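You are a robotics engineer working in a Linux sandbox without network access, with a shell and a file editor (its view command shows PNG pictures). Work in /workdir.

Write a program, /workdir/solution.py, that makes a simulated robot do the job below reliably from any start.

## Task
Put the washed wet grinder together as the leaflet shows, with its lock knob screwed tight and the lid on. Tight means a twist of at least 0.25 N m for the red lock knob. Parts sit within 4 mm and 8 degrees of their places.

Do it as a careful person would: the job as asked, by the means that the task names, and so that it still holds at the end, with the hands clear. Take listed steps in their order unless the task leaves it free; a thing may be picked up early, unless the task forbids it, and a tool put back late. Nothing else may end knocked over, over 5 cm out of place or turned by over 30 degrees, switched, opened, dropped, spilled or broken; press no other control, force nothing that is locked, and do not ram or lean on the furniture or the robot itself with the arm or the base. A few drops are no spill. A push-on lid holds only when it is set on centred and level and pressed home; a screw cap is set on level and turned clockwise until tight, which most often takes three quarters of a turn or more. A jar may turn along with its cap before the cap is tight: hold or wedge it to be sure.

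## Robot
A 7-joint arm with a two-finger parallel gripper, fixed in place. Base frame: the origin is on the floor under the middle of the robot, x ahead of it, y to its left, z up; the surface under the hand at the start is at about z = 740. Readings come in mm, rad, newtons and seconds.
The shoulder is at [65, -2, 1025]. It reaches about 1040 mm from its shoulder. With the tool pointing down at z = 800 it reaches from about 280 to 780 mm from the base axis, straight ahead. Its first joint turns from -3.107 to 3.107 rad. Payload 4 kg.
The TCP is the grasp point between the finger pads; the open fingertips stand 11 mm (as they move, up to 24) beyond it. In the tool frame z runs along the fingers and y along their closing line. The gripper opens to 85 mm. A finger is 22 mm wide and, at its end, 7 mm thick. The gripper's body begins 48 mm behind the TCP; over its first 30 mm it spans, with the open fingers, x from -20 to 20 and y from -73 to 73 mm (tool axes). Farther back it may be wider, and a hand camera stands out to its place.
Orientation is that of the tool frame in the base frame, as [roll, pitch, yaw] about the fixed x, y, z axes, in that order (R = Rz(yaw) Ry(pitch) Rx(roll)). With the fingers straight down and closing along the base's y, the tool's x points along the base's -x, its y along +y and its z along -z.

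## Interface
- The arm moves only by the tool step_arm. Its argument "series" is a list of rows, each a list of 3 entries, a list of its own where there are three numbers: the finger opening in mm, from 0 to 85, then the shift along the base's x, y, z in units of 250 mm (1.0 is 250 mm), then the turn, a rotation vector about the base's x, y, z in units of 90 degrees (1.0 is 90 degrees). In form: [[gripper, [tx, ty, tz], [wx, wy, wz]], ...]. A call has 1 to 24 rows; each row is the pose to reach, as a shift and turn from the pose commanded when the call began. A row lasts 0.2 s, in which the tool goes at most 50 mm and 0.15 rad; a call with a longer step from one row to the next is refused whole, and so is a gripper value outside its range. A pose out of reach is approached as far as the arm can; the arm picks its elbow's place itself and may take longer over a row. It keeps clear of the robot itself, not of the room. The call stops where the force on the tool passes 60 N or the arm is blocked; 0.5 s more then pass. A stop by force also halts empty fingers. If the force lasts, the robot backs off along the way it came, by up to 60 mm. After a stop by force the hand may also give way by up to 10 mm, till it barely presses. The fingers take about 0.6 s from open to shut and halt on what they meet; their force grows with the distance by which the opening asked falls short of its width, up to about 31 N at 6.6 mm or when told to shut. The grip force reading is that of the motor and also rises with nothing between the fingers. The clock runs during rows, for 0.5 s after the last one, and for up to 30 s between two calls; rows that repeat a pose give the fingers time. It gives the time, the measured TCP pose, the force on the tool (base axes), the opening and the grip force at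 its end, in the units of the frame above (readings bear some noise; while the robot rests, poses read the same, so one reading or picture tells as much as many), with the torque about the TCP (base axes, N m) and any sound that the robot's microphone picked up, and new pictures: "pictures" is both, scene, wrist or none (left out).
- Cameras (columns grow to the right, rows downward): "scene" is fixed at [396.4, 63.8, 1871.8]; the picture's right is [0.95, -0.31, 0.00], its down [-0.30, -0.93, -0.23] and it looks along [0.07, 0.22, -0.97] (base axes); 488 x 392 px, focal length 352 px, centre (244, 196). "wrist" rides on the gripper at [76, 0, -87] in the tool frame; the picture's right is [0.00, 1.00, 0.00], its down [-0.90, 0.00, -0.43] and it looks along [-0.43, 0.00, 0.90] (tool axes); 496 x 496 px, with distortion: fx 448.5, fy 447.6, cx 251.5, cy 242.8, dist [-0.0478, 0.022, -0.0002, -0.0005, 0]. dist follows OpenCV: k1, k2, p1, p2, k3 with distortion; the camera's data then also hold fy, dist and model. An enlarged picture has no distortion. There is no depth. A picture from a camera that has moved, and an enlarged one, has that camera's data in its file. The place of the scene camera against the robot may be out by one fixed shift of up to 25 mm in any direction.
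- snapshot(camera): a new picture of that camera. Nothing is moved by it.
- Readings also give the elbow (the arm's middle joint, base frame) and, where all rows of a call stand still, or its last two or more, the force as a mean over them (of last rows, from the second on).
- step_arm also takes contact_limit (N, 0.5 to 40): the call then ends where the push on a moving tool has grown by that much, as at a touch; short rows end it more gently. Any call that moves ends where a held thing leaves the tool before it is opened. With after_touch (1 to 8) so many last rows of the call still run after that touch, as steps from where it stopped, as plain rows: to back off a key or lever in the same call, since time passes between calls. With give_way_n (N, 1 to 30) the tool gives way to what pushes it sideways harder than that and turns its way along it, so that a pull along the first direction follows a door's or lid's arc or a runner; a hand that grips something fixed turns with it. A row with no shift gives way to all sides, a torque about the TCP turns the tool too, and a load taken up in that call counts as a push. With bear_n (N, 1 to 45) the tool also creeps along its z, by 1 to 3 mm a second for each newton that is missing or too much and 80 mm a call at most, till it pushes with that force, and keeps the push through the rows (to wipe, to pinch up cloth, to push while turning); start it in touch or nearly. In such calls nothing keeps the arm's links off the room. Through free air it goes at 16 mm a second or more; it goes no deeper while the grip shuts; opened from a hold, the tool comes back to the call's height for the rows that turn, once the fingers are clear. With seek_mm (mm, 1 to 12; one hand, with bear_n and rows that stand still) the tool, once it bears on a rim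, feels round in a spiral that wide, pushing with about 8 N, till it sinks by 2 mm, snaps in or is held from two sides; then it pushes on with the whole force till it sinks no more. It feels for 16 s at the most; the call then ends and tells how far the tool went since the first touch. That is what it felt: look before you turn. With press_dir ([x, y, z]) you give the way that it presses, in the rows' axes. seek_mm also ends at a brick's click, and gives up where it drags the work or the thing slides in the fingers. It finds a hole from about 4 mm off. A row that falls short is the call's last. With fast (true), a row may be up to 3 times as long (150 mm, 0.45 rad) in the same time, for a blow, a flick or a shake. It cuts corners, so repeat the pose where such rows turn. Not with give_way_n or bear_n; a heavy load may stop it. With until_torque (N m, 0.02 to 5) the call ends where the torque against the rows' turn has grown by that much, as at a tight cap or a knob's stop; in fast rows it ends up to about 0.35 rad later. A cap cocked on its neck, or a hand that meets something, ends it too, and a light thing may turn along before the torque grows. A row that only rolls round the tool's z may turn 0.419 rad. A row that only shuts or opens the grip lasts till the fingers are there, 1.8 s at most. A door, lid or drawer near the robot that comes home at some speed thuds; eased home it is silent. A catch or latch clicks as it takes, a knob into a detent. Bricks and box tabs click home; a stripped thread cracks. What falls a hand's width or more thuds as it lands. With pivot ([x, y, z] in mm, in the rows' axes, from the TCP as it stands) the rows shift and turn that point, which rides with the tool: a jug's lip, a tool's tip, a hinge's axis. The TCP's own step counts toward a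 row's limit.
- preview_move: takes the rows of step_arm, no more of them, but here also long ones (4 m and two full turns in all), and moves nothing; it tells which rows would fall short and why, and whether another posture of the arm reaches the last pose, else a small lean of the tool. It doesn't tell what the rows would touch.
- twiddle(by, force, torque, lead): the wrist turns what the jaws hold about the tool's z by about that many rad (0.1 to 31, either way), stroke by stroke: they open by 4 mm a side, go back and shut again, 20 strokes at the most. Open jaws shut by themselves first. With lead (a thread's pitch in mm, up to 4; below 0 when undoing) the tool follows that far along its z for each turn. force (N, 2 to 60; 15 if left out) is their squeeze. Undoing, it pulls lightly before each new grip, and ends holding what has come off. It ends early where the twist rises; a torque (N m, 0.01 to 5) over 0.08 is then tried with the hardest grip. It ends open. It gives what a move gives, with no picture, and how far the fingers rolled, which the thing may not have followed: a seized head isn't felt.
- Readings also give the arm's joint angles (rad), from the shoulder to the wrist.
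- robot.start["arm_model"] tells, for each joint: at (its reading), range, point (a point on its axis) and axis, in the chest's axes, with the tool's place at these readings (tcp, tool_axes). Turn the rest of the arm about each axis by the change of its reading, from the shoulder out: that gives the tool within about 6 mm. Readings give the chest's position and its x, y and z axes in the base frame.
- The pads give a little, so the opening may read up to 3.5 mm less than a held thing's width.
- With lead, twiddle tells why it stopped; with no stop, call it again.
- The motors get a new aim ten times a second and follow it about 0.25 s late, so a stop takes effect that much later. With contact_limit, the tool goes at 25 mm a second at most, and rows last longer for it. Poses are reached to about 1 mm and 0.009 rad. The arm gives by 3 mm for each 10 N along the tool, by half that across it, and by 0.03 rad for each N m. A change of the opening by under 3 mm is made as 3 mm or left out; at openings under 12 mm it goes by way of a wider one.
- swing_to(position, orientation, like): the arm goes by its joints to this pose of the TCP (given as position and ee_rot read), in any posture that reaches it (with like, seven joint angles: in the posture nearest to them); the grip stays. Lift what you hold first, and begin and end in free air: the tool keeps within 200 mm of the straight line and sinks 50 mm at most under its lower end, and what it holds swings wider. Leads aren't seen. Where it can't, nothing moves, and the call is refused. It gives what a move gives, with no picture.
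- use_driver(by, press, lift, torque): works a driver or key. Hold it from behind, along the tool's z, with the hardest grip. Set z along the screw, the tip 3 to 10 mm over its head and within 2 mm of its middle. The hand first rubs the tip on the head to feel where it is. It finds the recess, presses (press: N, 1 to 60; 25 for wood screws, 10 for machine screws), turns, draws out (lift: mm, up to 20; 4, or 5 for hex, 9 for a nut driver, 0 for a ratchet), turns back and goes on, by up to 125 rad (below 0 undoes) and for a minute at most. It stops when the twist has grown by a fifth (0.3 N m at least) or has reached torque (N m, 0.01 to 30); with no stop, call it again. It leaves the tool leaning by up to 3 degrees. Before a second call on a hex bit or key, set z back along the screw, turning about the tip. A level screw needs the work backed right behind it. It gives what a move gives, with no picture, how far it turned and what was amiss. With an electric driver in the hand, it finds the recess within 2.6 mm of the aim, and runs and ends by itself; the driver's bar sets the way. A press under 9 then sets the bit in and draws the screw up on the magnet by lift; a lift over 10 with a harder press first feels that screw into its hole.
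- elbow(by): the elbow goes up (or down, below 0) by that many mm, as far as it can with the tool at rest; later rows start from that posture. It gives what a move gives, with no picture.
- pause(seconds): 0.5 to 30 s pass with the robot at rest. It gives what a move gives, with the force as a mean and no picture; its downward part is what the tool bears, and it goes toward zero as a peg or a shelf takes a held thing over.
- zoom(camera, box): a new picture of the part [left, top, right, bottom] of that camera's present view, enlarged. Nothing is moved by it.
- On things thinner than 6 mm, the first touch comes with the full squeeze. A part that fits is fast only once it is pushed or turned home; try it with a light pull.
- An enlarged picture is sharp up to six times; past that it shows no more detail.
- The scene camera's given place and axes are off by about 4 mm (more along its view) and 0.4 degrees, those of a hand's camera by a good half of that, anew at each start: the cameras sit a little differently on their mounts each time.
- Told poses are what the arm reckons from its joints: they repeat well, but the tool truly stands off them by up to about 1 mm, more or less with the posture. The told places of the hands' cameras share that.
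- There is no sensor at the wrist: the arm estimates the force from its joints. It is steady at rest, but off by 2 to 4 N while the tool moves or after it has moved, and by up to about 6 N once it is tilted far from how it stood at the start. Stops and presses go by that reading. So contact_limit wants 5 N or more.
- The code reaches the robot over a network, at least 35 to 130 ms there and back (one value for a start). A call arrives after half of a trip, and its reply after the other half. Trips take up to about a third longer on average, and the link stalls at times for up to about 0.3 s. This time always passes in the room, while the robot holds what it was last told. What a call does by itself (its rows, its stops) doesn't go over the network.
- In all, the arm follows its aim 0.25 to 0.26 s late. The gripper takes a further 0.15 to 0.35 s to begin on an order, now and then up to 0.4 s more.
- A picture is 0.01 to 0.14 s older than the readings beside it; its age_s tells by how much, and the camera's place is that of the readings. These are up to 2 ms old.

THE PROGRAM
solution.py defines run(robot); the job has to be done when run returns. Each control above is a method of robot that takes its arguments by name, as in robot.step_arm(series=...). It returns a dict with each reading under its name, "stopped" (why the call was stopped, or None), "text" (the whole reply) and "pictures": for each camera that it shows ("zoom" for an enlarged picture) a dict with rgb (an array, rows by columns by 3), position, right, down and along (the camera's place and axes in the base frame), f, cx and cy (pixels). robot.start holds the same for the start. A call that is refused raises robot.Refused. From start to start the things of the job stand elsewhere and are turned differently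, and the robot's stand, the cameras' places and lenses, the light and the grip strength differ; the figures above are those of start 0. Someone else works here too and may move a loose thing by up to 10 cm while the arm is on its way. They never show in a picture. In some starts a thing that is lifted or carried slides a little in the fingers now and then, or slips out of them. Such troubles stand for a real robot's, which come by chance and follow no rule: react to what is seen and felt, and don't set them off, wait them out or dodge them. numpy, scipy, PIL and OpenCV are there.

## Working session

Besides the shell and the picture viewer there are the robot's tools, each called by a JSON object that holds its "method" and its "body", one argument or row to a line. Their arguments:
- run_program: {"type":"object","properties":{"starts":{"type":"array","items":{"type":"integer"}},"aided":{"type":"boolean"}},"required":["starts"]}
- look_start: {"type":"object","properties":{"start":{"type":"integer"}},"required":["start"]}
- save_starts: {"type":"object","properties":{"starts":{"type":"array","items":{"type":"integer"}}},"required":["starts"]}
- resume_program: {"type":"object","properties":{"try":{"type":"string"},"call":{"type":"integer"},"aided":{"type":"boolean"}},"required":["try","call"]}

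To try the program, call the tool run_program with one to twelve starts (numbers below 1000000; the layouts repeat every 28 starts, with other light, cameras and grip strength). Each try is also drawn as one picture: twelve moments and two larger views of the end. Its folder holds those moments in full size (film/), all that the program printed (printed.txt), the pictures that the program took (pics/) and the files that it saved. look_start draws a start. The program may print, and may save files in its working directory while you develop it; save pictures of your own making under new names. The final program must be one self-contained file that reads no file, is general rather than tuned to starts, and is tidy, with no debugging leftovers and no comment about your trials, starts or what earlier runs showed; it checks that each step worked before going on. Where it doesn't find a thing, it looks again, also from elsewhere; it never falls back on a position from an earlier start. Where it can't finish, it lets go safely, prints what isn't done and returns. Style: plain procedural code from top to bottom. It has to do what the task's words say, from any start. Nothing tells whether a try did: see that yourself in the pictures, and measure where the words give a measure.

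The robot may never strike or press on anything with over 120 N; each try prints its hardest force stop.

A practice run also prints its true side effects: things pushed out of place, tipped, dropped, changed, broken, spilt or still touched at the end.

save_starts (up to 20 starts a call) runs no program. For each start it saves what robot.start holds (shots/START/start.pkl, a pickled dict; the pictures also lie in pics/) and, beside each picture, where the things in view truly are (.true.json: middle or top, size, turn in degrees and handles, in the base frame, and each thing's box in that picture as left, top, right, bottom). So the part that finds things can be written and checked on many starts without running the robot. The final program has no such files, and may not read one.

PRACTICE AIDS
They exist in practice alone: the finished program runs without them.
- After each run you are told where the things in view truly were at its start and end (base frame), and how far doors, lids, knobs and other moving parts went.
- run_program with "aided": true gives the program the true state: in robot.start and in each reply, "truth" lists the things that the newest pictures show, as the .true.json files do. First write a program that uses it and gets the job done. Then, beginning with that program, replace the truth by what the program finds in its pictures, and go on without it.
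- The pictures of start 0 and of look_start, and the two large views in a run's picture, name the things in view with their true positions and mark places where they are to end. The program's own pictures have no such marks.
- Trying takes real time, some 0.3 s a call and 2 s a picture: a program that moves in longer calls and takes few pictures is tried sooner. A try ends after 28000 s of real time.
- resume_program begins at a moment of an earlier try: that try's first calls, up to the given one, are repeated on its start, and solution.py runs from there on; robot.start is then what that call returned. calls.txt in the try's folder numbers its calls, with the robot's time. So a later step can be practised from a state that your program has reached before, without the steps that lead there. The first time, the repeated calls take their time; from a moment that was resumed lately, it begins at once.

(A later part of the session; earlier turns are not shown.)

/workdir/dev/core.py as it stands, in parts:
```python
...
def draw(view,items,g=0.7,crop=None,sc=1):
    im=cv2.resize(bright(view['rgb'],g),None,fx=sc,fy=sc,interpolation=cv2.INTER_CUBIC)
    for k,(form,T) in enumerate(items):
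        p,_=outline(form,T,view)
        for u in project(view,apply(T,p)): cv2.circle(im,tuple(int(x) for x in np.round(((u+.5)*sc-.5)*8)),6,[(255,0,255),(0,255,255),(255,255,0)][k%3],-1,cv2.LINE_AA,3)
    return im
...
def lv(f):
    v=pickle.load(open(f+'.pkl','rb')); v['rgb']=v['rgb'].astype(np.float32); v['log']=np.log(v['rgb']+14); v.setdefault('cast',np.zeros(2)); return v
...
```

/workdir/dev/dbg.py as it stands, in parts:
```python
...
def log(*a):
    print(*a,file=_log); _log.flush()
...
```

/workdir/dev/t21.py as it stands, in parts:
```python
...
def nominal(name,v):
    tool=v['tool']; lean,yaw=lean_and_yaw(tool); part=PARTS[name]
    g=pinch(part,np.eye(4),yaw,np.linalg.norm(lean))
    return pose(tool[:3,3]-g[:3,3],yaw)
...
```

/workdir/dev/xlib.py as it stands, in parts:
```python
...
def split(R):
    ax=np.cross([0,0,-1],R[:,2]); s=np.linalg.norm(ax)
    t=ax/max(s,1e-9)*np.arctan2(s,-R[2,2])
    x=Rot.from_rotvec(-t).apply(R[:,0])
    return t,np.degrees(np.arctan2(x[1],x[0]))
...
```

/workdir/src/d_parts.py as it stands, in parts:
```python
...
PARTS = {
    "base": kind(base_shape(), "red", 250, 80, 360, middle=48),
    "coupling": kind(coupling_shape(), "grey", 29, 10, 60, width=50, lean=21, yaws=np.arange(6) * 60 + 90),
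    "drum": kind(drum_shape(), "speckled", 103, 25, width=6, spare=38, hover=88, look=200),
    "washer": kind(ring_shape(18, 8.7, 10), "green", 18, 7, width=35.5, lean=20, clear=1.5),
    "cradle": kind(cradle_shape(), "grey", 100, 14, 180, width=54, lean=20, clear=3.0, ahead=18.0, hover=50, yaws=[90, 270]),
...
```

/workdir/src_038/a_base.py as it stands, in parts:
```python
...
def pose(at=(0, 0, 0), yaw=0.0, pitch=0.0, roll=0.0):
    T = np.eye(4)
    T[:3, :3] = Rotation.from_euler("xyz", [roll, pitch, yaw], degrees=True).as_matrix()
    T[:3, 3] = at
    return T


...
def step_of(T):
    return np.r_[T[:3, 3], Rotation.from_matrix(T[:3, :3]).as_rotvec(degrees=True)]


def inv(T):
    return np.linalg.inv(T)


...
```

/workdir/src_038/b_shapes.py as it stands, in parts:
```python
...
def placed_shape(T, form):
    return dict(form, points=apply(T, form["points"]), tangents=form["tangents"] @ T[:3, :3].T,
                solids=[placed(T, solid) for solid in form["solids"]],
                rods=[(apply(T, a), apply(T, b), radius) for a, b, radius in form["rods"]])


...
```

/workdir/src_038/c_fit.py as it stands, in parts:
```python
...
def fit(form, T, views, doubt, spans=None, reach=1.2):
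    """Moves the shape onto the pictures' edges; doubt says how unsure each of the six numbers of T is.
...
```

```bash
cd /workdir && cat src/c_fit.py src/g_look.py; cat dev/dbg.py; cat mk.sh lg.sh anom.sh res.sh dev/ed.py
```

```text
# ---------------------------------------------------------------- fitting shapes to pictures

def make_view(picture, correction=None, opening=None):
    """A picture with its camera's pose; for the wrist camera also the pose of the tool."""
    camera = np.eye(4)
    axes = np.stack([picture[k] for k in ("right", "down", "along")], 1)
    camera[:3, :3] = Rotation.from_matrix(axes).as_matrix()
    camera[:3, 3] = picture["position"]
    rgb = picture["rgb"].astype(np.float32)
    view = dict(camera=camera, rgb=rgb, log=np.log(rgb + 14), hiders=[], cast=np.zeros(2),
                focal=np.array([picture["f"], picture.get("fy", picture["f"])]),
                centre=np.array([picture["cx"], picture["cy"]]) - 0.5,
                dist=picture.get("dist", np.zeros(5)))
    if correction is not None:
        view["tool"] = camera @ inv(CAMERA_IN_TOOL)
        view["camera"] = camera @ correction
        view["hiders"] = [placed(view["tool"], s) for s in finger_solids(opening)]
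    return view


def project(view, points):
    local = apply(inv(view["camera"]), points)
    depth = np.maximum(local[..., 2], 1e-3)
    x, y = local[..., 0] / depth, local[..., 1] / depth
    k1, k2, p1, p2, k3 = view["dist"]
    r2 = np.minimum(x * x + y * y, 1.5)
    gain = 1 + r2 * (k1 + r2 * (k2 + r2 * k3))
    bent = np.stack([x * gain + 2 * p1 * x * y + p2 * (r2 + 2 * x * x),
                     y * gain + 2 * p2 * x * y + p1 * (r2 + 2 * y * y)], -1)
    return bent * view["focal"] + view["centre"]


def in_picture(view, pixels, margin=2):
    h, w = view["rgb"].shape[:2]
    return ((pixels >= margin) & (pixels <= np.array([w, h]) - 1 - margin)).all(-1)


def sample(image, pixels):
    pixels = np.clip(pixels, -9, 9999).astype(np.float32)
    return cv2.remap(image, pixels[..., 0], pixels[..., 1], cv2.INTER_LINEAR, borderMode=cv2.BORDER_REPLICATE)


def inside(points, solids, margin):
    return np.any([(points @ solid[:, :3].T <= solid[:, 3] + margin).all(1) for solid in solids], 0)


def hidden(points, eye, solids):
    """Which of the points a solid hides from the eye."""
    out = np.zeros(len(points), bool)
    for solid in solids:
        room = solid[:, 3] - 0.12 - points @ solid[:, :3].T
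        rate = (eye - points) @ solid[:, :3].T
        t = room / np.where(np.abs(rate) < 1e-9, 1e-9, rate)
        enter = np.maximum(np.where(rate < -1e-9, t, 0).max(1), 0)
        leave = np.minimum(np.where(rate >= -1e-9, t, 1).min(1), 1)
        out |= leave > enter
    return out


def outline(form, T, view):
    """The shape's edge points that the view shows, with their tangents, in the shape's frame."""
    eye = apply(inv(T), view["camera"][:3, 3])
    points, tangents = [form["points"]], [form["tangents"]]
    for a, b, radius in form["rods"]:
        length = np.linalg.norm(b - a)
        axis = (b - a) / length
        out = eye - a - axis * ((eye - a) @ axis)
        far = np.linalg.norm(out)
        if far > 1.3 * radius:
            c = radius / far
            n = max(2, int(length / form["gap"]))
            line = a + np.outer((np.arange(n) + 0.5) / n, b - a)
            for side in (-1, 1):
                points.append(line + radius / far * (c * out + side * np.sqrt(1 - c * c) * np.cross(axis, out)))
                tangents.append(np.tile(axis, (n, 1)))
    points, tangents = np.vstack(points), np.vstack(tangents)
    world = apply(T, points)
    seen = in_picture(view, project(view, world), 4) & ~hidden(points, eye, form["solids"])
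    seen &= ~hidden(world, view["camera"][:3, 3], view["hiders"])
    return points[seen], tangents[seen]


def edge_profiles(form, T, view, reach, blur):
    """For each visible edge point: how strong an edge the picture has at each distance across it."""
    points, tangents = outline(form, T, view)
    if len(points) < 6:
        return None
    world = apply(T, points)
    pixels = project(view, world)
    along = project(view, apply(T, points + 0.1 * tangents)) - pixels
    along /= np.linalg.norm(along, axis=1)[:, None] + 1e-12
    across = along[:, ::-1] * [-1, 1]
    pixel = np.median(apply(inv(view["camera"]), world)[:, 2]) / view["focal"][0]
    blur = max(0.9, blur / pixel)
    grain = int(form["grain"] / pixel + 3 * blur) if form["grain"] else 0
    n = int(reach / pixel + 3 * blur + 2) + grain
    offsets = np.arange(-n, n + 1.0)
    line = pixels[:, None] + offsets[None, :, None] * across[:, None]
    spread = max(1.5, min(5.0, 0.5 * form["gap"] / pixel))
    profile = np.mean([sample(view["log"], line + s * spread * along[:, None]) for s in np.linspace(-1, 1, 5)], 0)
    x = np.arange(-int(3 * blur), int(3 * blur) + 1)
    kernel = x * np.exp(-0.5 * (x / blur) ** 2)
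    contrast = np.linalg.norm(cv2.filter2D(profile, -1, (kernel / kernel[x > 0].sum())[None]), axis=2)
    contrast *= in_picture(view, line, 1)
    if grain:
        # An edge with more edges close by on both sides is only texture.
        side = (np.arange(-grain, grain + 1) > 2.5 * blur).astype(np.uint8)[None]
        beside = np.minimum(cv2.dilate(contrast, side), cv2.dilate(contrast, side[:, ::-1].copy()))
        contrast = np.clip(contrast - beside, 0, contrast)
    rates = [((project(view, apply(T @ nudge(0.01 * e), points)) - pixels) * across).sum(1) for e in np.eye(6)]
    return dict(contrast=contrast, offsets=offsets * pixel, rates=np.stack(rates, 1) * pixel / 0.01, pixel=pixel)


def nearest_edges(found, reach):
    """The distance to the most likely edge at each point, and a weight between 0 and 1."""
    c, offsets = found["contrast"], found["offsets"]
    peak = (c[:, 1:-1] >= c[:, :-2]) & (c[:, 1:-1] > c[:, 2:])
    strength = c[:, 1:-1] ** 2 / (c[:, 1:-1] ** 2 + 0.1 ** 2) * peak
    liking = (strength + 0.4 * np.minimum(c[:, 1:-1], 1) * peak) * np.exp(-0.5 * (offsets[1:-1] / reach) ** 2)
    rows, k = np.arange(len(c)), liking.argmax(1)
    a, b, d = c[rows, k], c[rows, k + 1], c[rows, k + 2]
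    fine = np.clip(0.5 * (a - d) / np.minimum(a - 2 * b + d, -1e-9), -0.5, 0.5)
    return offsets[k + 1] + fine * found["pixel"], strength[rows, k]


def best_step(form, T, views, spans):
    """Tries a grid of steps within the spans and gives the one that lays the most points on edges."""
    found = [edge_profiles(form, T, v, 1, 0.1) for v in views]
    if not any(found):
        return np.zeros(6)
    travel = np.asarray(spans) * np.sqrt(np.mean(np.vstack([f["rates"] for f in found if f]) ** 2, 0))
    coarse = 0.3
    while np.prod(2 * np.ceil(travel / coarse) + 1) > 6000:
        coarse *= 1.15
    axes = [np.linspace(-s, s, 2 * int(np.ceil(t / coarse)) + 1) for s, t in zip(spans, travel)]
    steps = np.stack(np.meshgrid(*axes), -1).reshape(-1, 6)
    total = np.zeros(len(steps))
    for view in views:
        f = edge_profiles(form, T, view, 1.6 * np.linalg.norm(travel), 0.4 * coarse)
        if f:
            strength = f["contrast"] / (f["contrast"] + 0.15)
            k = np.round((steps @ f["rates"].T - f["offsets"][0]) / f["pixel"]).astype(int)
            total += strength[np.arange(len(strength)), np.clip(k, 0, strength.shape[1] - 1)].sum(1)
    return steps[np.argmax(total)]


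def fit(form, T, views, doubt, spans=None, reach=1.2):
    """Moves the shape onto the pictures' edges; doubt says how unsure each of the six numbers of T is.

    Gives the pose and the share of the shape's visible edge that the pictures bear out.
    """
    start, share = T, 0.0
    if spans is not None:
        T = T @ nudge(best_step(form, T, views, spans))
    stiffness = np.diag(1 / np.maximum(doubt, 1e-3) ** 2)
    for width in reach * np.array([1, 0.7, 0.5, 0.35, 0.25, 0.25]):
        rates, errors, weights, widths = [], [], [], []
        for view in views:
            f = edge_profiles(form, T, view, 2.5 * width, 0.2 * width)
            if f:
                near = max(width, 1.2 * f["pixel"])
                error, weight = nearest_edges(f, near)
                rates.append(f["rates"])
                errors.append(error)
                weights.append(weight)
                widths.append(np.full(len(error), near))
        if not rates:
            return T, 0.0
        rates, errors, weights, widths = np.vstack(rates), *map(np.concatenate, (errors, weights, widths))
        step, gone = np.zeros(6), step_of(inv(start) @ T)
        for _ in range(4):
            agree = weights / (1 + ((errors - rates @ step) / (0.7 * widths)) ** 2) ** 2
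            weighted = rates.T * agree / (1.5 * widths) ** 2
            step = np.linalg.solve(weighted @ rates + stiffness, weighted @ errors - stiffness @ gone)
        T = T @ nudge(step)
        share = np.mean(weights * (np.abs(errors - rates @ step) < 1.2 * widths))
    return T, share


def best_of(fits):
    return max(fits, key=lambda found: found[1])


def calibrate(views, opening):
    """The correction to the wrist camera's told place that puts the fingers where they are seen, and the share of that fit."""
    tool, views = views[0]["tool"], [dict(view, hiders=[]) for view in views]
    seen, share = best_of(fit(finger_shape(opening), tool, views, [5, 5, 5, 0.1, 0.1, 0.1], [span, span, span, 0, 0, 0], 0.8)
                          for span in (5, 8, 11, 14))
    return inv(CAMERA_IN_TOOL) @ inv(seen) @ tool @ CAMERA_IN_TOOL, share


# ---------------------------------------------------------------- looking round

def start_arm(robot):
    """The arm's state. load: the part in the hand; left: the pose at which it left the hand; blocked: yaws of failed grips."""
    lens = make_view(robot.snapshot(camera="wrist")["pictures"]["wrist"])
    return dict(robot=robot, reading=robot.start, grip=85, load=None, left=None, blocked=[],
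                lens=lens, correction=np.eye(4), cast=np.zeros(2))


def calibrate_camera(arm):
    """Corrects the wrist camera's told place by how it sees the open fingers, trying another background if need be."""
    results = [(np.eye(4), 0.5)]
    for _ in range(3):
        results.append(calibrate([wrist_view(arm, box) for box in ([0, 290, 150, 440], [346, 290, 496, 440])], 85.3))
        log("calibrate", step_of(results[-1][0]), results[-1][1])  #D
        if results[-1][1] > 0.82:
            break
        slide(arm, (60, -60, 20))
    arm["correction"] = best_of(results)[0]


def tray_bearings(arm):
    """Directions that cover the blue trays in the scene camera's picture."""
    view = make_view(arm["robot"].snapshot(camera="scene")["pictures"]["scene"])
    grid = square(SHOULDER * [1, 1, 0] + TRAY * EZ, 95, 10)
    blue = cv2.erode(from_above(view, "blue", grid)[0], np.ones((3, 3))) > 0.6
    out = (grid - SHOULDER)[blue & (np.linalg.norm((grid - SHOULDER)[..., :2], axis=2) > 330)]
    bearings = [b for b in heading(out.T) if abs(b) < 115]
    low, high = np.percentile(bearings, [1, 99]) if len(bearings) > 50 else (-100, 100)
    return np.linspace(low, high, int((high - low) / 25) + 2)


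def sweep(arm, bearings, radius, distance):
    """Pictures from high up, round the robot."""
    here = azimuth(tool_pose(arm)[:3, 3])
    bearings = np.unique(np.clip(bearings, -100, 100))
    if abs(bearings[0] - here) > abs(bearings[-1] - here):
        bearings = bearings[::-1]
    return [overview(arm, SHOULDER + radius * toward(bearing), distance) for bearing in bearings]


def taken(world, name, T):
    """Whether another part is known to lie at that place."""
    return any(apart(T, other) < 0.6 * PARTS[n]["radius"] + 4 for n, poses in world["loose"].items()
               for other in poses if n not in (name, "base"))


def survey(arm, world):
    """Finds the base and all the parts, looking from other places for those that it misses."""
    bearings, loose = tray_bearings(arm), world["loose"]
    between = np.linspace(bearings[0] - 12, bearings[-1] + 12, len(bearings) + 1)
    for plan in ((bearings, 660, 620), (between, 560, 480), (between, 780, 520), (np.linspace(-105, 105, 8), 660, 620)):
        views = sweep(arm, *plan)
        arm["cast"] = colour_cast(views)
        views = [dict(view, cast=arm["cast"]) for view in views]
        found = [(score, name, T) for name in PARTS if len(loose[name]) < PARTS[name]["count"] for score, T in candidates(name, views)]
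        for score, name, T in sorted(found, key=lambda c: -c[0]):
            new = all(apart(T, other) > 45 for other in loose[name]) and (name == "base" or not taken(world, name, T))
            if score > 1.4 and new and len(loose[name]) < PARTS[name]["count"]:
                loose[name].append(T)
                log("found", name, T[:2, 3], "%.0f %.2f" % (yaw_of(T), score))  #D
        if all(len(loose[name]) == PARTS[name]["count"] for name in PARTS):
            break
    if not loose["base"]:
        raise Unfinished("the grinder's base was not found")
    world["base"] = loose["base"][0]
    world["cradle"] = world["base"] @ pose(SEATS["cradle"] * EZ)
    if loose["drum"] and loose["lid"]:
        # The drum's socket is out of sight; the best guess is that it lies square to its tray.
        at = loose["drum"][0][:3, 3]
        loose["drum"][0] = pose(at, heading(loose["lid"][0][:3, 3] - at) - 90)


def recognise(world, name, views, near):
    """The part's pose in the views, or None. Away from where it is expected it has to look more convincing."""
    best, found = 1.15 if name == "drum" else 1.35, None
    for score, T in candidates(name, views, near):
        mounted = name != "base" and (np.abs(apply(inv(middle_of("base", world["base"])), T[:3, 3])[:2]) < (180, 130)).all()
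        twin = any(apart(T, other) < 45 for other in world["loose"][name][1:])
        away = apart(middle_of(name, T), middle_of(name, near))
        doubt = min(0.2, away / 100) + away / 2000 + 0.3 * (taken(world, name, T) or twin) + mounted
        log("  cand", name, T[:3, 3], "%.0f %.2f -%.2f" % (yaw_of(T), score, doubt)) if score > 1.3 and doubt < 0.1 or score > 1.5 else 0  #D
        if score - doubt > best:
            best, found = score - doubt, T if PARTS[name]["period"] else pose(T[:3, 3], yaw_of(near))
    return found


def look_round(arm, world, name, near):
    """Looks for a part round a place, from two sides. Gives its pose or None."""
    arm["grip"], left = 85, toward(azimuth(near[:3, 3]) + 90)
    views = [overview(arm, near[:3, 3] + aside * left, 620 if name == "base" else 450) for aside in (-70, 70)]
    return recognise(world, name, views, near)


def search(arm, world, name, near):
    """Looks for a part that is not where it was expected: round that place, then everywhere."""
    log("SEARCH", name, near[:3, 3])  #D
    near = pose(np.r_[near[:2, 3], RESTING[name]], yaw_of(near))
    T = look_round(arm, world, name, near)
    for radius in (540, 760):
        if T is None:
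            T = recognise(world, name, sweep(arm, np.arange(-60, 49, 21) + azimuth(world["base"][:3, 3]), radius, 520), near)
    if T is None:
        raise Unfinished("the %s was not found" % name)
    return T




import pickle
np.set_printoptions(precision=1,suppress=True,linewidth=200)
_n=[0]; _log=open('log.txt','a')
TN={'drum':'grinder drum'}
def log(*a):
    print(*a,file=_log); _log.flush()
def keep(name,view):
    v={k:x for k,x in view.items() if k!='log'}; v['rgb']=v['rgb'].astype(np.uint8); pickle.dump(v,open('v%03d.pkl'%_n[0],'wb')); _n[0]+=1; return view
def show(arm,tag=''):
    r=arm['reading']; log(tag,'t%.0f'%r['t'],r['position'],'F',r['wrist_force'],'g',r['grip_width'],r['finger_force'],'j3/7',np.degrees(r['joint angles'])[[2,6]].round(),(r['stopped'] or '')[:110].replace('the force on the tool changed by as much as was asked; the commanded pose now lies on the row\'s line, as far a','touch'),r.get('sound',''),r.get('fingers rolled',''))
MID=dict(coupling=7.4,washer=5,cradle=17,stone=0,sleeve=10,spring=10.7,collar=4.5,knob=12.5,lid=39)
def tell(arm,name,T=None):
    if 'truth' not in arm['robot'].start: return
    o=[]
    for cam in ('wrist','scene'):
        t=arm['robot'].snapshot(camera=cam).get('truth') or []
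        for x in t['things'] if isinstance(t,dict) else t:
            s=(x['centre'],x['yaw'],x['tilt'])
            if TN.get(name,name) in x['name'] and s not in o: o.append(s)
        if o: break
    if T is not None:
        c=apply(T,(17,0,-5) if name=='wiper' else MID[name]*EZ)
        if o:
            x=min(o,key=lambda s:np.linalg.norm(c-s[0])); log('  ERR',name,tool_pose(arm)[:3,:3].T@(c-x[0]),'tilt %.1f/%d'%(tilt_of(T),x[2]))
        return
    log('TRUE',name,*o)
def save_state(arm,world):
    pickle.dump(({k:v for k,v in arm.items() if k not in('robot','reading')},world,arm['reading']['t']),open('state%d.pkl'%len(world['mounted']),'wb'))
#!/bin/bash
cd /workdir; cat src/[a-y]_*.py dev/dbg.py "$@" > solution.py
#!/bin/bash
sed 's/ M \[[^]]*\]//; s/J \[[^]]*\] //; s/stopped in row \([0-9]*\): the force on the tool changed.*/touch\1/; s/  */ /g; s/\(edge [0-9]*\)\.[0-9]*/\1/' "$@" | cut -c1-170
#!/bin/bash
# anomalies per step
for d in runs/$1_start*; do echo -n "${d#runs/}: "; awk '/^==/{step=$2} /CAUGHT/{c[step" "$2]++} /SLID|MOVED|SEARCH|MISHAP|ELBOW|STOP|MISS|UNFINISHED/{k=step" "$1; c[k]++} /^calibrate/{cal=cal" "substr($NF,1,4)} END{printf "cal%s;", cal; for(k in c) printf " %s x%d;", k, c[k]; print ""}' $d/log.txt; done
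#!/bin/bash
# res.sh TRY STEP LAST [extra]: build for resuming at that step; prints the call number
echo "STATE='/workdir/runs/$1/state$2.pkl'; LAST=$3" > /tmp/st.py
./mk.sh /tmp/st.py dev/resume.py $4
t=$(grep '^==' runs/$1/log.txt | sed -n "$(($2+1))p" | awk '{print $3}')
awk -v t=$t '$2+0>t+0.3 && $4!="snapshot" && $4!="zoom"{exit} {l=$0} END{print l}' runs/$1/calls.txt
def sub(f,a,b):
    s=open('/workdir/src/'+f).read(); assert s.count(a)==1,(f,a,s.count(a)); open('/workdir/src/'+f,'w').write(s.replace(a,b))
def swap(f,name,new):
    import re
    s=open('/workdir/src/'+f).read(); m=re.search(r'^def %s\(.*?(?=^\S|\Z)'%name,s[:],re.S|re.M)
    a=m.start(); b=re.compile(r'^\S',re.M).search(s,a+4); b=b.start() if b else len(s)
    open('/workdir/src/'+f,'w').write(s[:a]+(new.strip('\n')+'\n\n\n' if new.strip() else '')+s[b:])
```

```bash
cd /workdir && awk '/^== spring/{f=1} f' runs/039_start113/log.txt | head -24 | ./lg.sh; echo ------; awk '/^== stone/{f=1} /^== wiper/{f=0} f' runs/039_start138/log.txt | ./lg.sh | head -70
```

```text
== spring 579.4
 cand spring [596.3 66.1 744. ] 0 1.66 -0.02
 fit 72 [597.4 66.8 744. ] yaw -0.0 tilt 0.1 share 0.75 moved [ 1.1 0.7 -0.1 -0. 0.1 -0. ]
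 shut t594 [594.6, 66.4, 773.7] F [-1.3, 0.4, 1.9] g 18.8 32.1 j3/7 [-20. -25.] 
 shaft 73 [348.6 393.1 979.4] share 0.64
 held 75 0.56 0.64 [ 13.8 0.1 -14.4 -0. 0. -0. ]
SLID
 ERR spring [13.6 0.3 -6.1] tilt 0.2/0
 low 969.5 t611 [337.6, 384.9, 982.6] F [-0.6, 0.9, 1.2] g 18.5 32.2 j3/7 [-41. -42.] touch2
 fit 77 [350.3 393.1 937.3] yaw -55.5 tilt 0.9 share 0.13 moved [ 0.9 1.4 -0.1 -0.9 0.5 0. ]
 fit 77 [343.6 395.7 941.5] yaw -55.5 tilt 1.5 share 0.28 moved [-5. -2.7 4.1 1.4 -0.4 0. ]
CHECK spring share 0.28 [-5. -2.7 4.1 1.4 -0.4 0. ] colour 0.94
 fit 79 [350.4 393.7 938.2] yaw -55.5 tilt 1.5 share 0.14 moved [ 0.4 1.8 0.8 -1.5 0.3 -0. ]
 fit 79 [344.3 389. 938.4] yaw -55.5 tilt 3.6 share 0.30 moved [ 0.9 -6. 1. -2.1 3. -0. ]
CHECK spring share 0.30 [ 0.9 -6. 1. -2.1 3. -0. ] colour 0.95
MISHAP it is not in its place t621 [360.8, 346.2, 1080.6] F [-1.0, -0.2, 0.1] g 85.2 0.0 j3/7 [-43. -31.] 
TRUE spring ([327.0, 365.0, 865.0], -21.0, 0)
 fit 81 [346.6 393. 936.7] yaw -55.5 tilt 1.3 share 0.14 moved [-1. -1.7 -0.7 1.1 -0.6 0. ]
 fit 81 [345.5 388. 941. ] yaw -55.5 tilt 2.8 share 0.29 moved [ 2.5 -5.5 3.6 -1.4 2.5 0. ]
CHECK spring share 0.29 [ 2.5 -5.5 3.6 -1.4 2.5 0. ] colour 0.95
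SEARCH spring [349. 392.6 969.5]
UNFINISHED the spring was not found
------
== stone 265.4
 cand stone [649.6 227.7 784. ] 135 1.79 -0.00
 cand stone [564.6 312.1 784.2] 135 1.65 -0.56
 cand stone [564.6 312.1 784.2] 135 1.61 -0.56
 fit 35 [650.1 227.5 784.3] yaw 134.9 tilt 0.0 share 0.76 moved [-0.4 -0.2 0.3 0. 0. -0. ]
 shut t280 [650.1, 227.3, 793.1] F [-1.0, -0.4, 0.4] g 80.0 25.5 j3/7 [-34. -84.] 
 held 36 0.45 0.75 [ 0.3 -0.1 5. 0. 0.7 -0.1]
SLID
 ERR stone [-0.9 0.4 -0.7] tilt 0.8/5
 CAUGHT 943 [1 0] [ 1. -0.1] z 945.6 [0.1, -0.5, -1.8]
 CAUGHT 943 [ 1 -1] [ 1. -0.1] z 946.5 [0.2, -0.3, -1.4]
 CAUGHT 943 [0 1] [ 1. -0.1] z 944.3 [-0.7, -0.1, -1.9]
 CAUGHT 943 [1 1] [ 1. -0.1] z 945.1 [-1.0, -0.1, -3.1]
 CAUGHT 943 [ 2 -1] [ 1. -0.1] z 946.9 [-1.1, -1.1, -2.8]
 CAUGHT 943 [0 0] [ 1. -0.1] z 945.0 [-1.1, 0.0, -2.6]
 CAUGHT 943 [ 2 -2] [ 1. -0.1] z 946.9 [-2.4, -0.8, -3.6]
 CAUGHT 943 [0 2] [ 1. -0.1] z 943.9 [-2.3, 1.0, -2.3]
 CAUGHT 943 [2 0] [ 1. -0.1] z 946.1 [-2.4, -0.3, -3.3]
 CAUGHT 943 [ 1 -2] [ 1. -0.1] z 946.8 [0.5, 1.1, -2.1]
 CAUGHT 943 [1 2] [ 1. -0.1] z 944.6 [-2.8, 1.9, -2.6]
 CAUGHT 943 [ 0 -1] [ 1. -0.1] z 945.6 [1.8, 0.9, -1.8]
 CAUGHT 943 [-1 2] [ 1. -0.1] z 943.5 [-0.8, 1.0, -1.6]
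 CAUGHT 943 [ 2 -3] [ 1. -0.1] z 946.7 [-0.8, 0.8, -1.9]
 CAUGHT 943 [ 3 -2] [ 1. -0.1] z 947.1 [-0.8, 1.6, -2.2]
 CAUGHT 943 [0 3] [ 1. -0.1] z 943.7 [-1.5, 0.3, -2.4]
 CAUGHT 943 [-1 1] [ 1. -0.1] z 943.9 [-0.5, 1.8, -1.6]
 CAUGHT 943 [2 1] [ 1. -0.1] z 945.9 [-2.0, 1.7, -1.9]
 CAUGHT 943 [ 3 -3] [ 1. -0.1] z 947.8 [-1.2, 1.7, -2.3]
MISHAP it would not go in t360 [307.8, 473.2, 962.7] F [-1.8, 2.1, -2.8] g 78.1 21.3 j3/7 [ -32. -138.] 
TRUE stone ([566.0, 311.0, 784.0], -45.0, 1) ([311.0, 468.0, 938.0], -61.0, 33)
 held 37 0.26 0.71 [-2.2 0. 11.3 -0. 27.6 -0. ]
SLID
 ERR stone [-0.9 0.8 -0. ] tilt 27.9/29
 CAUGHT 943 [0 0] [-0.3 0.4] z 941.6 [-0.2, -1.2, -1.8]
 CAUGHT 943 [-1 1] [-0.3 0.4] z 941.1 [-1.4, 0.9, -4.0]
 CAUGHT 943 [0 1] [-0.3 0.4] z 941.2 [-0.6, -0.2, -3.0]
 CAUGHT 943 [-1 2] [-0.3 0.4] z 941.0 [-0.9, 0.0, -2.9]
 CAUGHT 943 [ 0 -1] [-0.3 0.4] z 942.3 [0.3, 0.9, -2.8]
 CAUGHT 943 [-1 0] [-0.3 0.4] z 941.7 [-1.7, 0.2, -3.5]
 CAUGHT 943 [ 1 -1] [-0.3 0.4] z 942.9 [-1.3, 2.5, -0.6]
 CAUGHT 943 [1 0] [-0.3 0.4] z 942.4 [-0.8, 0.7, -2.5]
 CAUGHT 943 [ 1 -2] [-0.3 0.4] z 943.5 [-1.6, 0.7, -1.8]
 CAUGHT 943 [0 2] [-0.3 0.4] z 941.3 [-2.0, 0.2, -3.6]
 CAUGHT 943 [-2 2] [-0.3 0.4] z 940.5 [-1.0, 2.9, -3.0]
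 CAUGHT 943 [-1 3] [-0.3 0.4] z 940.6 [0.1, -2.4, -4.1]
 CAUGHT 943 [-2 3] [-0.3 0.4] z 940.3 [-0.5, 0.7, -4.2]
 CAUGHT 943 [ 0 -2] [-0.3 0.4] z 943.6 [0.8, 1.1, -4.1]
 CAUGHT 943 [-2 1] [-0.3 0.4] z 941.2 [-0.4, 1.4, -2.9]
 CAUGHT 943 [-1 -1] [-0.3 0.4] z 943.0 [-0.9, 1.2, -2.3]
 CAUGHT 943 [1 1] [-0.3 0.4] z 942.9 [-1.6, 0.9, -2.4]
 CAUGHT 943 [ 2 -2] [-0.3 0.4] z 944.4 [-1.1, -0.4, -2.7]
 CAUGHT 943 [ 1 -3] [-0.3 0.4] z 944.2 [0.8, 0.7, -3.8]
MISHAP it would not go in t436 [309.9, 466.4, 967.8] F [-0.2, 1.0, -6.0] g 77.5 24.9 j3/7 [ -42. -112.] 
TRUE stone ([566.0, 311.0, 784.0], -45.0, 1) ([311.0, 467.0, 938.0], -61.0, 32)
 low 798.0 t445 [654.7, 222.6, 820.7] F [1.2, -1.8, -4.8] g 77.5 25.8 j3/7 [-29. -61.] touch5
BASE None
 cand stone [564.9 312.2 784.4] 135 1.70 -0.56
 cand stone [564.9 312.1 784.4] 135 1.67 -0.56
 cand stone [674. 202.6 784.3] 135 1.66 -0.22
MOVED stone [650.1 227.5] [674. 202.6]
TRUE stone ([566.0, 311.0, 784.0], -45.0, 1) ([674.0, 202.0, 784.0], -45.0, 6)
 cand stone [673.4 203.3 784.4] 135 1.76 -0.01
 cand stone [565.2 311.9 784.4] 135 1.69 -0.58
 fit 42 [673.4 203.4 784.1] yaw 135.5 tilt 0.0 share 0.72 moved [ 0. -0.1 -0.1 0. 0. 0. ]
 shut t480 [674.4, 202.6, 792.9] F [0.2, 1.5, 1.9] g 79.7 25.5 j3/7 [-11. -69.] 
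 held 43 0.81 0.82 [0. 0. 0.2 0. 0.4 0.1]
 ERR stone [-0.1 1.2 0.1] tilt 0.3/5
 low 904.1 t503 [307.3, 474.5, 913.1] F [0.0, -0.4, -4.1] g 79.7 25.2 j3/7 [ -11. -130.] 
 fit 45 [305.9 477.1 894. ] yaw -60.6 tilt 0.3 share 0.61 moved [-1.4 1.1 -1.1 -0. 0.2 0.4]
 fit 45 [306.2 475.9 899. ] yaw -61.0 tilt 0.4 share 0.49 moved [-0.2 0.8 3.9 0.1 0.4 0. ]
```

```bash
cd /workdir && cat src/b_shapes.py | sed -n 1,175p; cat dev/core.py; cat dev/t22.py; cat dev/t30.py
```

```text
# ---------------------------------------------------------------- shapes

def circle(radius, z, n=48):
    a = np.linspace(0, 2 * np.pi, n + 1)
    return np.c_[radius * np.cos(a), radius * np.sin(a), np.full(n + 1, float(z))]


def rectangle(x0, x1, y0, y1, z):
    return np.array([[x0, y0, z], [x1, y0, z], [x1, y1, z], [x0, y1, z], [x0, y0, z]], float)


def rounded(x0, x1, y0, y1, radius, z):
    arc = circle(radius, z, 24)
    centres = [(x1 - radius, y1 - radius), (x0 + radius, y1 - radius),
               (x0 + radius, y0 + radius), (x1 - radius, y0 + radius)]
    line = np.vstack([arc[6 * k:6 * k + 7] + [x, y, 0] for k, (x, y) in enumerate(centres)])
    return np.vstack([line, line[:1]])


def prism(line, z0, z1):
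    """The convex solid over a closed anticlockwise line, as rows [n, d] with n.p <= d inside."""
    along = np.diff(line[:, :2], axis=0)
    keep = np.linalg.norm(along, axis=1) > 1e-6
    n = np.c_[along[keep, 1], -along[keep, 0]] / np.linalg.norm(along[keep], axis=1)[:, None]
    sides = np.c_[n, np.zeros(len(n)), (n * line[:-1][keep, :2]).sum(1)]
    return np.vstack([sides, [[0, 0, 1, z1], [0, 0, -1, -z0]]])


def block(x0, x1, y0, y1, z0, z1):
    return prism(rectangle(x0, x1, y0, y1, 0), z0, z1)


def cylinder(radius, z0, z1):
    return prism(circle(radius, 0, 20), z0, z1)


def placed(T, solid):
    return solid * [1, 1, 1, -1] @ inv(T) * [1, 1, 1, -1]


def block_edges(x0, x1, y0, y1, z0, z1):
    low, high = rectangle(x0, x1, y0, y1, z0), rectangle(x0, x1, y0, y1, z1)
    return [low, high] + [np.array([a, b]) for a, b in zip(low[:4], high[:4])]


def shape(lines, solids=(), rods=(), gap=1.5, grain=0.0):
    """Points along the sharp edges, the solids that may hide them, rods (end, end, radius), and the size of any texture."""
    points, tangents = [], []
    for line in map(np.asarray, lines):
        way = np.r_[0, np.cumsum(np.linalg.norm(np.diff(line, axis=0), axis=1))]
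        n = max(2, int(way[-1] / gap))
        s = (np.arange(n) + 0.5) * way[-1] / n
        at = lambda s: np.stack([np.interp(s, way, c) for c in line.T], 1)
        along = at(s + gap / 3) - at(s - gap / 3)
        points.append(at(s))
        tangents.append(along / np.linalg.norm(along, axis=1)[:, None])
    return dict(points=np.vstack(points), tangents=np.vstack(tangents), solids=list(solids), rods=list(rods), gap=gap, grain=grain)


def placed_shape(T, form):
    return dict(form, points=apply(T, form["points"]), tangents=form["tangents"] @ T[:3, :3].T,
                solids=[placed(T, solid) for solid in form["solids"]],
                rods=[(apply(T, a), apply(T, b), radius) for a, b, radius in form["rods"]])


def fingertip(opening):
    """How far the fingertips stand beyond the TCP."""
    return np.sqrt(58.5 ** 2 - (opening / 2 - 5.5) ** 2) - 34.3


def finger_solids(opening):
    h, tip = opening / 2, fingertip(opening)
    solids = [block(-21, 21, -75, 75, -100, -47)]
    for side in (pose(), pose(yaw=180)):
        solids += [placed(side, block(-12, 12, h - 0.6, h + 7.5, tip - 38.5, tip + 0.6)),
                   placed(side, block(-9, 9, h, h + 14, tip - 40, tip - 5)),
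                   placed(side, block(-16, 16, h, h + 33, -60, tip - 36))]
    return solids


def finger_shape(opening):
    tip = fingertip(opening)
    lines = []
    for side in (-1, 1):
        y = side * (opening / 2 + np.array([0, 1.55, 6.55]))
        lines += [[(11, v, tip - 36), (11, v, tip - 6)] for v in y]
        lines += [[(11, y[0], tip - 37.5), (11, y[2], tip - 37.5)],
                  [(-11, y[0], tip - 20), (-11, y[0], tip - 6)],
                  [(-5.5, y[0], tip), (5.5, y[0], tip)],
                  [(10.3, y[0], tip - 2.45), (10.3, y[2], tip - 2.45)]]
    return shape(lines, gap=0.8)


def ring_shape(outer, inner, height):
    return shape([circle(outer, height), circle(inner, height), circle(outer, 0)],
                 [cylinder(outer, 0, height)], [(0 * EZ, height * EZ, outer)])


def spring_shape():
    wall = [placed(pose(yaw=yaw), block(7.6, 9.3, -2.5, 2.5, 0.6, 20.1)) for yaw in range(0, 360, 30)]
    return shape([circle(9.8, 20.3), circle(7.2, 20.3), circle(9.8, 0.6)], wall, [(2 * EZ, 20 * EZ, 9.8)], 1.0, grain=1.0)


def coupling_shape():
    hexagon = lambda flats, z: apply(pose(yaw=30), circle(flats / np.sqrt(3), z, 6))
    return shape([hexagon(49.6, 14.7), hexagon(50, 0.5), circle(9.0, 14.8)], [prism(hexagon(49.4, 0), 0, 14.7)], gap=2)


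def drum_shape():
    """The drum from above: its hub and rim, and its granite floor."""
    return shape([circle(17.8, 44.8), circle(8.7, 45), circle(103.6, 125, 180), circle(108.6, 125, 180)], [cylinder(102, 24, 25)], gap=1.2)


def wall_shape(*edges):
    """The drum's round edges (radius, height) as seen from a grip on its rim. Its frame lies in the mouth of the bore."""
    return shape([circle(radius, z - MOUTH, 180) for radius, z in edges], [cylinder(106.5, 1 - MOUTH, 25 - MOUTH)])


def cradle_shape():
    lines = [rectangle(-17.7, 17.7, -17.7, 17.7, 34), rectangle(-6.2, 6.2, -5.2, 5.2, 34)]
    solids = [block(-17.7, 17.7, -17.7, 17.7, 0, 34)]
    for side in (pose(), pose(yaw=180)):
        own = [rectangle(-4.4, 4.4, 54, 62.8, 16), [(-12, 49, 16), (-12, 68.6, 16), (12, 68.6, 16), (12, 49, 16)]]
        for s in (-1, 1):
            own += [[(s * 13, 48.6, 16), (s * 84, 48.6, 16)], [(s * 28, 42.8, 16), (s * 78, 42.8, 16)]]
            own += [[(x, s * 42, 17), (x, s * 15, 24), (x, s * 9, 24)] for x in (25.6, 80.4, 87.6)]
        lines += [apply(side, line) for line in own]
        solids += [placed(side, b) for b in (block(-85, 85, 42.8, 48.6, 0, 16), block(-12, 12, 48, 68.6, 0, 16),
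                                             block(18, 25.6, -45, 45, 0, 16), block(18, 25.6, -15, 15, 0, 24),
                                             block(80.4, 87.6, -45, 45, 0, 16), block(80.4, 87.6, -15, 15, 0, 24))]
    return shape(lines, solids, gap=2.5)


def stone_shape():
    """Its frame lies in the middle of the axle, which runs along x."""
    lying = pose(pitch=90)
    lines = [apply(lying, circle(r, side * z)) for r, z in ((12, 25.2), (5, 34)) for side in (-1, 1)]
    rods = [(-21 * EX, 21 * EX, 40.0), (26 * EX, 33 * EX, 5.0), (-26 * EX, -33 * EX, 5.0)]
    return shape(lines, [placed(lying, cylinder(39.5, -25, 25))], rods, grain=2.0)


def wiper_shape():
    """Its head, blade and peg. Its frame lies where the peg leaves the head; the blade hangs on the side of +x."""
    pieces = [(-7.5, 41.5, -3.8, 3.8, 3, 27.7), (15.3, 41.5, -3, 3, -37.7, 3), (-3.8, 3.8, -3.8, 3.8, -11.5, 3)]
    return shape([edge for piece in pieces for edge in block_edges(*piece)], [block(*piece) for piece in pieces], gap=2)


def knob_shape():
    def star(z):
        line = circle(1, z, 96)
        line[:, :2] *= (21.7 - 1.3 * np.cos(6 * np.linspace(0, 2 * np.pi, 97)))[:, None]
        return line
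    return shape([star(25), star(11.5)], [cylinder(21.7, 11.5, 25)])


def lid_shape():
    """The clear lid is known by its red handle."""
    return shape([circle(17.65, 77), circle(17.65, 67)], [cylinder(17.45, 67, 77)], [(67 * EZ, 77 * EZ, 18.0)])


def base_shape():
    """Its frame lies on the table under the shaft, with the motor's housing on the side of +x."""
    vents = [rectangle(143.5, 188.5, 13 * k - 1.9, 13 * k + 1.9, 165) for k in range(-4, 5)]
    top = rounded(-121, 217, -118.5, 118.5, 56, 85)
    return shape([top] + vents, [prism(top, 25, 85), prism(rounded(124, 208, -103, 103, 38, 0), 80, 165)], gap=7)


def shaft_shape():
    """The upper part of the shaft, in the base's frame."""
    return shape([circle(2.6, TIP), circle(3.9, TIP - 18)], [cylinder(3.9, 100, TIP - 2)],
                 [((TIP - 18) * EZ, (TIP - 2.5) * EZ, 3.85), ((TIP - 40) * EZ, (TIP - 19) * EZ, 4.0)], 0.7)


import pickle, sys, os, glob
for _f in sorted(glob.glob('/workdir/src/[a-e]_*.py')): exec(compile(open(_f).read(),_f,'exec'))
np.set_printoptions(precision=2,suppress=True,linewidth=160)
from geo import load, hs, vs, out, bright, grid
def draw(view,items,g=0.7,crop=None,sc=1):
    im=cv2.resize(bright(view['rgb'],g),None,fx=sc,fy=sc,interpolation=cv2.INTER_CUBIC)
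    for k,(form,T) in enumerate(items):
        p,_=outline(form,T,view)
        for u in project(view,apply(T,p)): cv2.circle(im,tuple(int(x) for x in np.round(((u+.5)*sc-.5)*8)),6,[(255,0,255),(0,255,255),(255,255,0)][k%3],-1,cv2.LINE_AA,3)
    return im
def orth(view,o,ex,ey,w,h,s,g=0.7,step=5):
    a,b=np.meshgrid((np.arange(int(w*s))+.5)/s-w/2,h/2-(np.arange(int(h*s))+.5)/s)
    X=np.array(o)+a[...,None]*np.array(ex)+b[...,None]*np.array(ey)
    return grid(bright(sample(view['rgb'],project(view,X)),g),s,step)
def lv(f):
    v=pickle.load(open(f+'.pkl','rb')); v['rgb']=v['rgb'].astype(np.float32); v['log']=np.log(v['rgb']+14); v.setdefault('cast',np.zeros(2)); return v
def rays(view,u):
    K=np.array([[view['focal'][0],0,view['centre'][0]],[0,view['focal'][1],view['centre'][1]],[0,0,1]])
    n=cv2.undistortPoints(np.atleast_2d(u).astype(float)[:,None],K,np.array(view['dist'],float))[:,0]
    return np.c_[n,np.ones(len(n))]@view['camera'][:3,:3].T
def onz(view,u,z):
    d=rays(view,u); c=view['camera'][:3,3]; return c+d*((z-c[2])/d[:,2])[:,None]
from t21 import *
import re
from multiprocessing import Pool
np.set_printoptions(precision=1)
def held_jobs(names):
    jobs=[]
    for d in sorted(glob.glob('../runs/03[34]_start*')):
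        L=open(d+'/log.txt').read().split('\n'); step=None; shut=False
        for i,l in enumerate(L):
            if l.startswith('=='): step=l.split()[1]; shut=False; first=True
            if l.startswith(' shut'): shut=first; first=False
            if l.startswith(' low'): shut=False
            if shut and step in names and (l.startswith('  held') or l.startswith('  fit') and L[i+1].startswith('  fit') and l.split()[1]==L[i+1].split()[1]):
                jobs.append((d,step,int(l.split()[1]))); shut=False
    return jobs
def lid(r,z1,z2): return shape([circle(r,z1),circle(r,z2)],[cylinder(r-.2,z2,z1)],[(z2*EZ,z1*EZ,18.)])
def spring(ro,ri,z1,z0):
    wall = [placed(pose(yaw=yaw), block(6.4, 8.7, -2.4, 2.4, 0, z1-.2)) for yaw in range(0, 360, 30)]
    return shape([circle(ro, z1), circle(ri, z1), circle(ro+.2,z0)], wall, [(2 * EZ, 20 * EZ, 9.0)], 1.0)
def job(a):
    (d,step,k),p=a
    v=lv(d+'/v%03d'%k); tool=v['tool']; T=nominal(step,v); f=placed_shape(inv(tool)@T,globals()[step](*p))
    A,a=fit(f,tool,[v],[1.5,1,1,.1,.1,.1],[2.5,1.5,0,0,0,0])
    B,b=fit(f,tool,[v],[6,1,6,.1,.1,.1],[9,0,9,0,0,0])
    return np.r_[a,b,step_of(inv(tool)@A)[:3],step_of(inv(tool)@B)[:3]]
if __name__=='__main__':
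  with Pool(8) as P:
    for name,ps in (('lid',[(17.85,77,67),(17.8,75,69),(17.8,74,70),(18,74,70),(18,73,71),(18,75,71)]),('spring',[(8.9,7.1,21,1),(9,6.6,20,1.5),(9,6.6,19,2.5),(9.2,6.8,19,2.5),(9.2,6.8,20,1)])):
        J=held_jobs([name])
        for p in ps:
            R=np.array(P.map(job,[(j,p) for j in J])); print(name,p,len(R),'%.2f %.2f'%tuple(R[:,:2].mean(0)),np.median(R[:,2:],0),np.percentile(np.abs(R[:,2:]-np.median(R[:,2:],0)),80,axis=0))
from t22 import *
MID=dict(coupling=7.4,washer=5,cradle=17,stone=0,sleeve=10,spring=10.7,collar=4.5,knob=12.5,lid=39)
def job(j):
    d,name,k=j
    v=lv(d+'/v%03d'%k); tool=v['tool']; T=nominal(name,v); L=open(d+'/log.txt').read().split('\n')
    lean,yaw=lean_and_yaw(tool)
    if name=='wiper' and any(x[0]==d and x[2]<k for x in held_jobs(['wiper'])): T=pose(tool[:3,3]-pinch(dict(PARTS[name],ahead=8),np.eye(4),yaw,0)[:3,3],yaw+180)
    if name in('coupling','cradle'): T=T@pose(yaw=90)
    H=inv(tool)@T; f=placed_shape(H,PARTS[name]['form']); c=apply(H,(17,0,-5) if name=='wiper' else MID[name]*EZ)
    true=None
    for i,l in enumerate(L):
        if l.startswith('  held %d '%k):
            n=[float(x) for x in re.findall(r'-?\d+\.?\d*',l)]; e=[x for x in L[i+1:i+3] if 'ERR' in x]
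            if e:
                e=[float(x) for x in re.findall(r'-?\d+\.?\d*',e[0])]
                true=np.r_[(apply(nudge(np.array(n[3:])) if n[2]>n[1]+.03 else np.eye(4),c)-e[:3]-c)[[0,2]],e[4]]
    r=[fit(f,tool,[v],[1.5,1,1,.4,.4,1.5],[2.5,1.5,0,0,0,0]),best_of(fit(f,tool@pose((-.7*z,0,z)),[v],[6,1,6,.4,.4,1.5],[12,0,3,0,0,0]) for z in (-8,-4,0,4,8)),
       best_of(fit(f,tool@pose(pitch=s),[v],[6,1,6,.7,6,1.5],[9,0,9,0,5,0]) for s in (0,-10,10,-20,20))]
    if name in ('lid','spring'): r[2]=r[1]
    return name,d[-3:],[x[1] for x in r],[np.r_[(apply(inv(tool)@x[0],c)-c)[[0,2]],step_of(inv(tool)@x[0])[4]] for x in r],true
if __name__=='__main__':
    R=Pool(8).map(job,held_jobs(['lid','spring','wiper','sleeve'])); pickle.dump(R,open('/tmp/R.pkl','wb'))
    for name in PARTS:
        r=[max(x[2]) for x in R if x[0]==name]
        if r: print(name,'%.2f %.2f'%(min(r),np.median(r)),end='; ')
    print()
    for name,d,s,st,true in sorted(R,key=lambda x:x[0]):
        k=int(np.argmax(np.array(s)-[0,.03,.05]))
        if k and np.abs(st[k]).max()>2.5 or true is not None and np.abs(true).max()>2.5: print(name,d,'%.2f %.2f %.2f'%tuple(s),st[1][:2],st[2],'' if true is None else 'true %s'%true)
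```

```bash
cd /workdir/dev && cat > t40.py <<'E'
import glob,re,numpy as np
np.set_printoptions(precision=1,suppress=True,linewidth=160)
num=lambda l:[float(x) for x in re.findall(r'-?\d+\.?\d*',l)]
R=[]
for d in sorted(glob.glob('../runs/03[6-9]_start*')):
    L=open(d+'/log.txt').read().split('\n'); step=None
    try:
        a=[i for i,l in enumerate(L) if l.startswith('== cradle')][0]; b=[i for i,l in enumerate(L) if l.startswith('== stone')][0]
    except IndexError: continue
    S=L[a:b]
    sh=num([l for l in S if l.startswith('  shaft')][-1])[1:4]
    k=[i for i,l in enumerate(S) if l.startswith('CHECK')][-1]
    off=num([l for l in S if l.startswith('  off')][-1])[:3]
    f=num(S[k-2]); t=num([l for l in S if l.startswith('TRUE')][-1])
    yaw=np.radians(t[3]); M=np.array([[np.cos(yaw),np.sin(yaw)],[-np.sin(yaw),np.cos(yaw)]])
    est=np.array(sh[:2])+off[:2]
    R.append(np.r_[M@(est-t[:2]),M@(np.array(sh[:2])-t[:2]),off[2],(f[4]-t[3]+90)%180-90])
    print(d[-12:],R[-1], sum('CAUGHT 94' in l for l in L))
R=np.array(R); print(np.sqrt((R**2).mean(0)).round(2), np.sqrt((((R[:,:2]+R[:,2:4])/2)**2).mean(0)))
E
python t40.py 2>&1 | tail -40
```

```text
038_start120 [ 0.5 -0.8 -0.1 -1.2  1.3  0. ] 0
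038_start122 [ 0.7 -1.7  0.4 -1.6  1.5 -0.4] 0
038_start127 [-0.4 -0.6  0.7 -0.4  2.4 -0.3] 0
038_start128 [-1.5 -0.6 -0.4 -0.9  1.8 -0.3] 0
038_start129 [ 0.  -0.2 -0.1  0.1  1.1 -0.2] 0
038_start130 [0.5 1.5 0.7 0.8 2.4 0.5] 0
038_start131 [ 1.8 -0.8  0.5 -0.9  2.  -0.1] 0
038_start132 [ 0.4  0.4 -0.3  0.3  0.5  0.2] 0
038_start133 [ 0.4  0.1  0.1  0.3  1.  -0.5] 0
038_start134 [ 1.   0.3  1.2 -0.2  1.3  0.4] 0
039_start113 [ 0.5 -1.4 -0.1 -1.5  1.3  0. ] 0
039_start135 [-0.6 -1.1 -0.6  0.2  2.3  0.1] 0
039_start136 [-0.1 -0.   0.8  0.6  2.2  0.3] 0
039_start137 [ 0.1 -0.8 -0.4 -0.9  1.8 -0.2] 0
039_start138 [-0.8 -1.3 -0.5 -1.   2.3  0. ] 38
039_start139 [-0.7 -0.1 -0.3 -0.6  0.7  0.1] 0
039_start140 [-0.1  0.9  0.1  0.7  1.7 -0.4] 0
039_start141 [ 0.1 -0.7 -0.6 -1.2  1.2  0.3] 0
039_start142 [ 0.2 -1.   0.7 -0.4  1.3  0. ] 0
039_start143 [-0.1 -0.5 -1.  -0.1  2.3  0. ] 0
039_start144 [ 2.3  0.5 -0.4 -0.1  1.7  0.4] 0
039_start145 [ 0.  -0.6 -0.2 -0.8  1.2  0.5] 0
[0.8 0.8 0.6 0.8 1.7 0.3] [0.6 0.8]
```

```bash
cd /workdir/dev && cat t21.py | head -20; cat > t41.py <<'E'
from t22 import *
v=lv('../runs/039_start113/v075'); tool=v['tool']; T=nominal('spring',v); f=placed_shape(inv(tool)@T,PARTS['spring']['form'])
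r=[]
for z in (0,-4,4,-8,8):
    A,a=fit(f,tool@pose((-.7*z,0,z)),[v],[6,1,6,.4,.4,1.5],[12,0,3,0,0,0]); print(z,'%.2f'%a,step_of(inv(tool)@A)); r.append(A)
for x in (-2,0,2):
  for z in (-10,-8,-6):
    A,a=fit(f,tool@pose((x,0,z)),[v],[6,1,6,.4,.4,1.5],[1,0,1,0,0,0]); print(x,z,'%.2f'%a,step_of(inv(tool)@A))
out('a',hs(draw(v,[]),draw(v,[(f,tool@pose((0.2,0,-8.3)))]),draw(v,[(f,tool),(f,r[3])])))
E
python t41.py 2>&1 | tail -20
```

```text
from core import *
exec(open('../src/f_arm.py').read()); exec(open('../src/h_take.py').read())
def nominal(name,v):
    tool=v['tool']; lean,yaw=lean_and_yaw(tool); part=PARTS[name]
    g=pinch(part,np.eye(4),yaw,np.linalg.norm(lean))
    return pose(tool[:3,3]-g[:3,3],yaw)
if __name__=='__main__':
    ims=[]
    for d,k,name in (('034_start120',71,'spring'),('034_start128',92,'lid')):
        v=lv('../runs/%s/v%03d'%(d,k)); ims.append(draw(v,[(PARTS[name]['form'],nominal(name,v))]))
    print(ims[0].shape); out('a',hs(*ims))
0 0.58 [ 0.1  0.  -0.5  0.  -0.   0. ]
-4 0.59 [ 11.9   0.1 -10.7  -0.1   0.1  -0.1]
4 0.55 [-1.6 -0.1  5.  -0.  -0.1 -0. ]
-8 0.63 [ 12.1   0.1 -11.   -0.    0.1  -0.1]
8 0.54 [-2.1  0.   5.6  0.  -0.1  0. ]
-2 -10 0.79 [-1.7  0.1 -8.5  0.  -0.2  0.1]
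-2 -8 0.78 [-1.8  0.1 -8.4  0.  -0.1  0.1]
-2 -6 0.77 [-1.9  0.1 -8.4  0.  -0.1  0.1]
0 -10 0.77 [-1.6  0.1 -8.5  0.  -0.2  0.1]
0 -8 0.53 [-0.2  0.3 -7.8 -0.  -0.  -0.1]
0 -6 0.58 [-0.1  0.3 -4.5 -0.  -0.   0. ]
2 -10 0.51 [  1.5   0.2 -10.8  -0.    0.    0. ]
2 -8 0.54 [ 1.   0.4 -5.7 -0.  -0.   0. ]
2 -6 0.53 [ 3.7 -0.  -8.6 -0.  -0.  -0. ]
```

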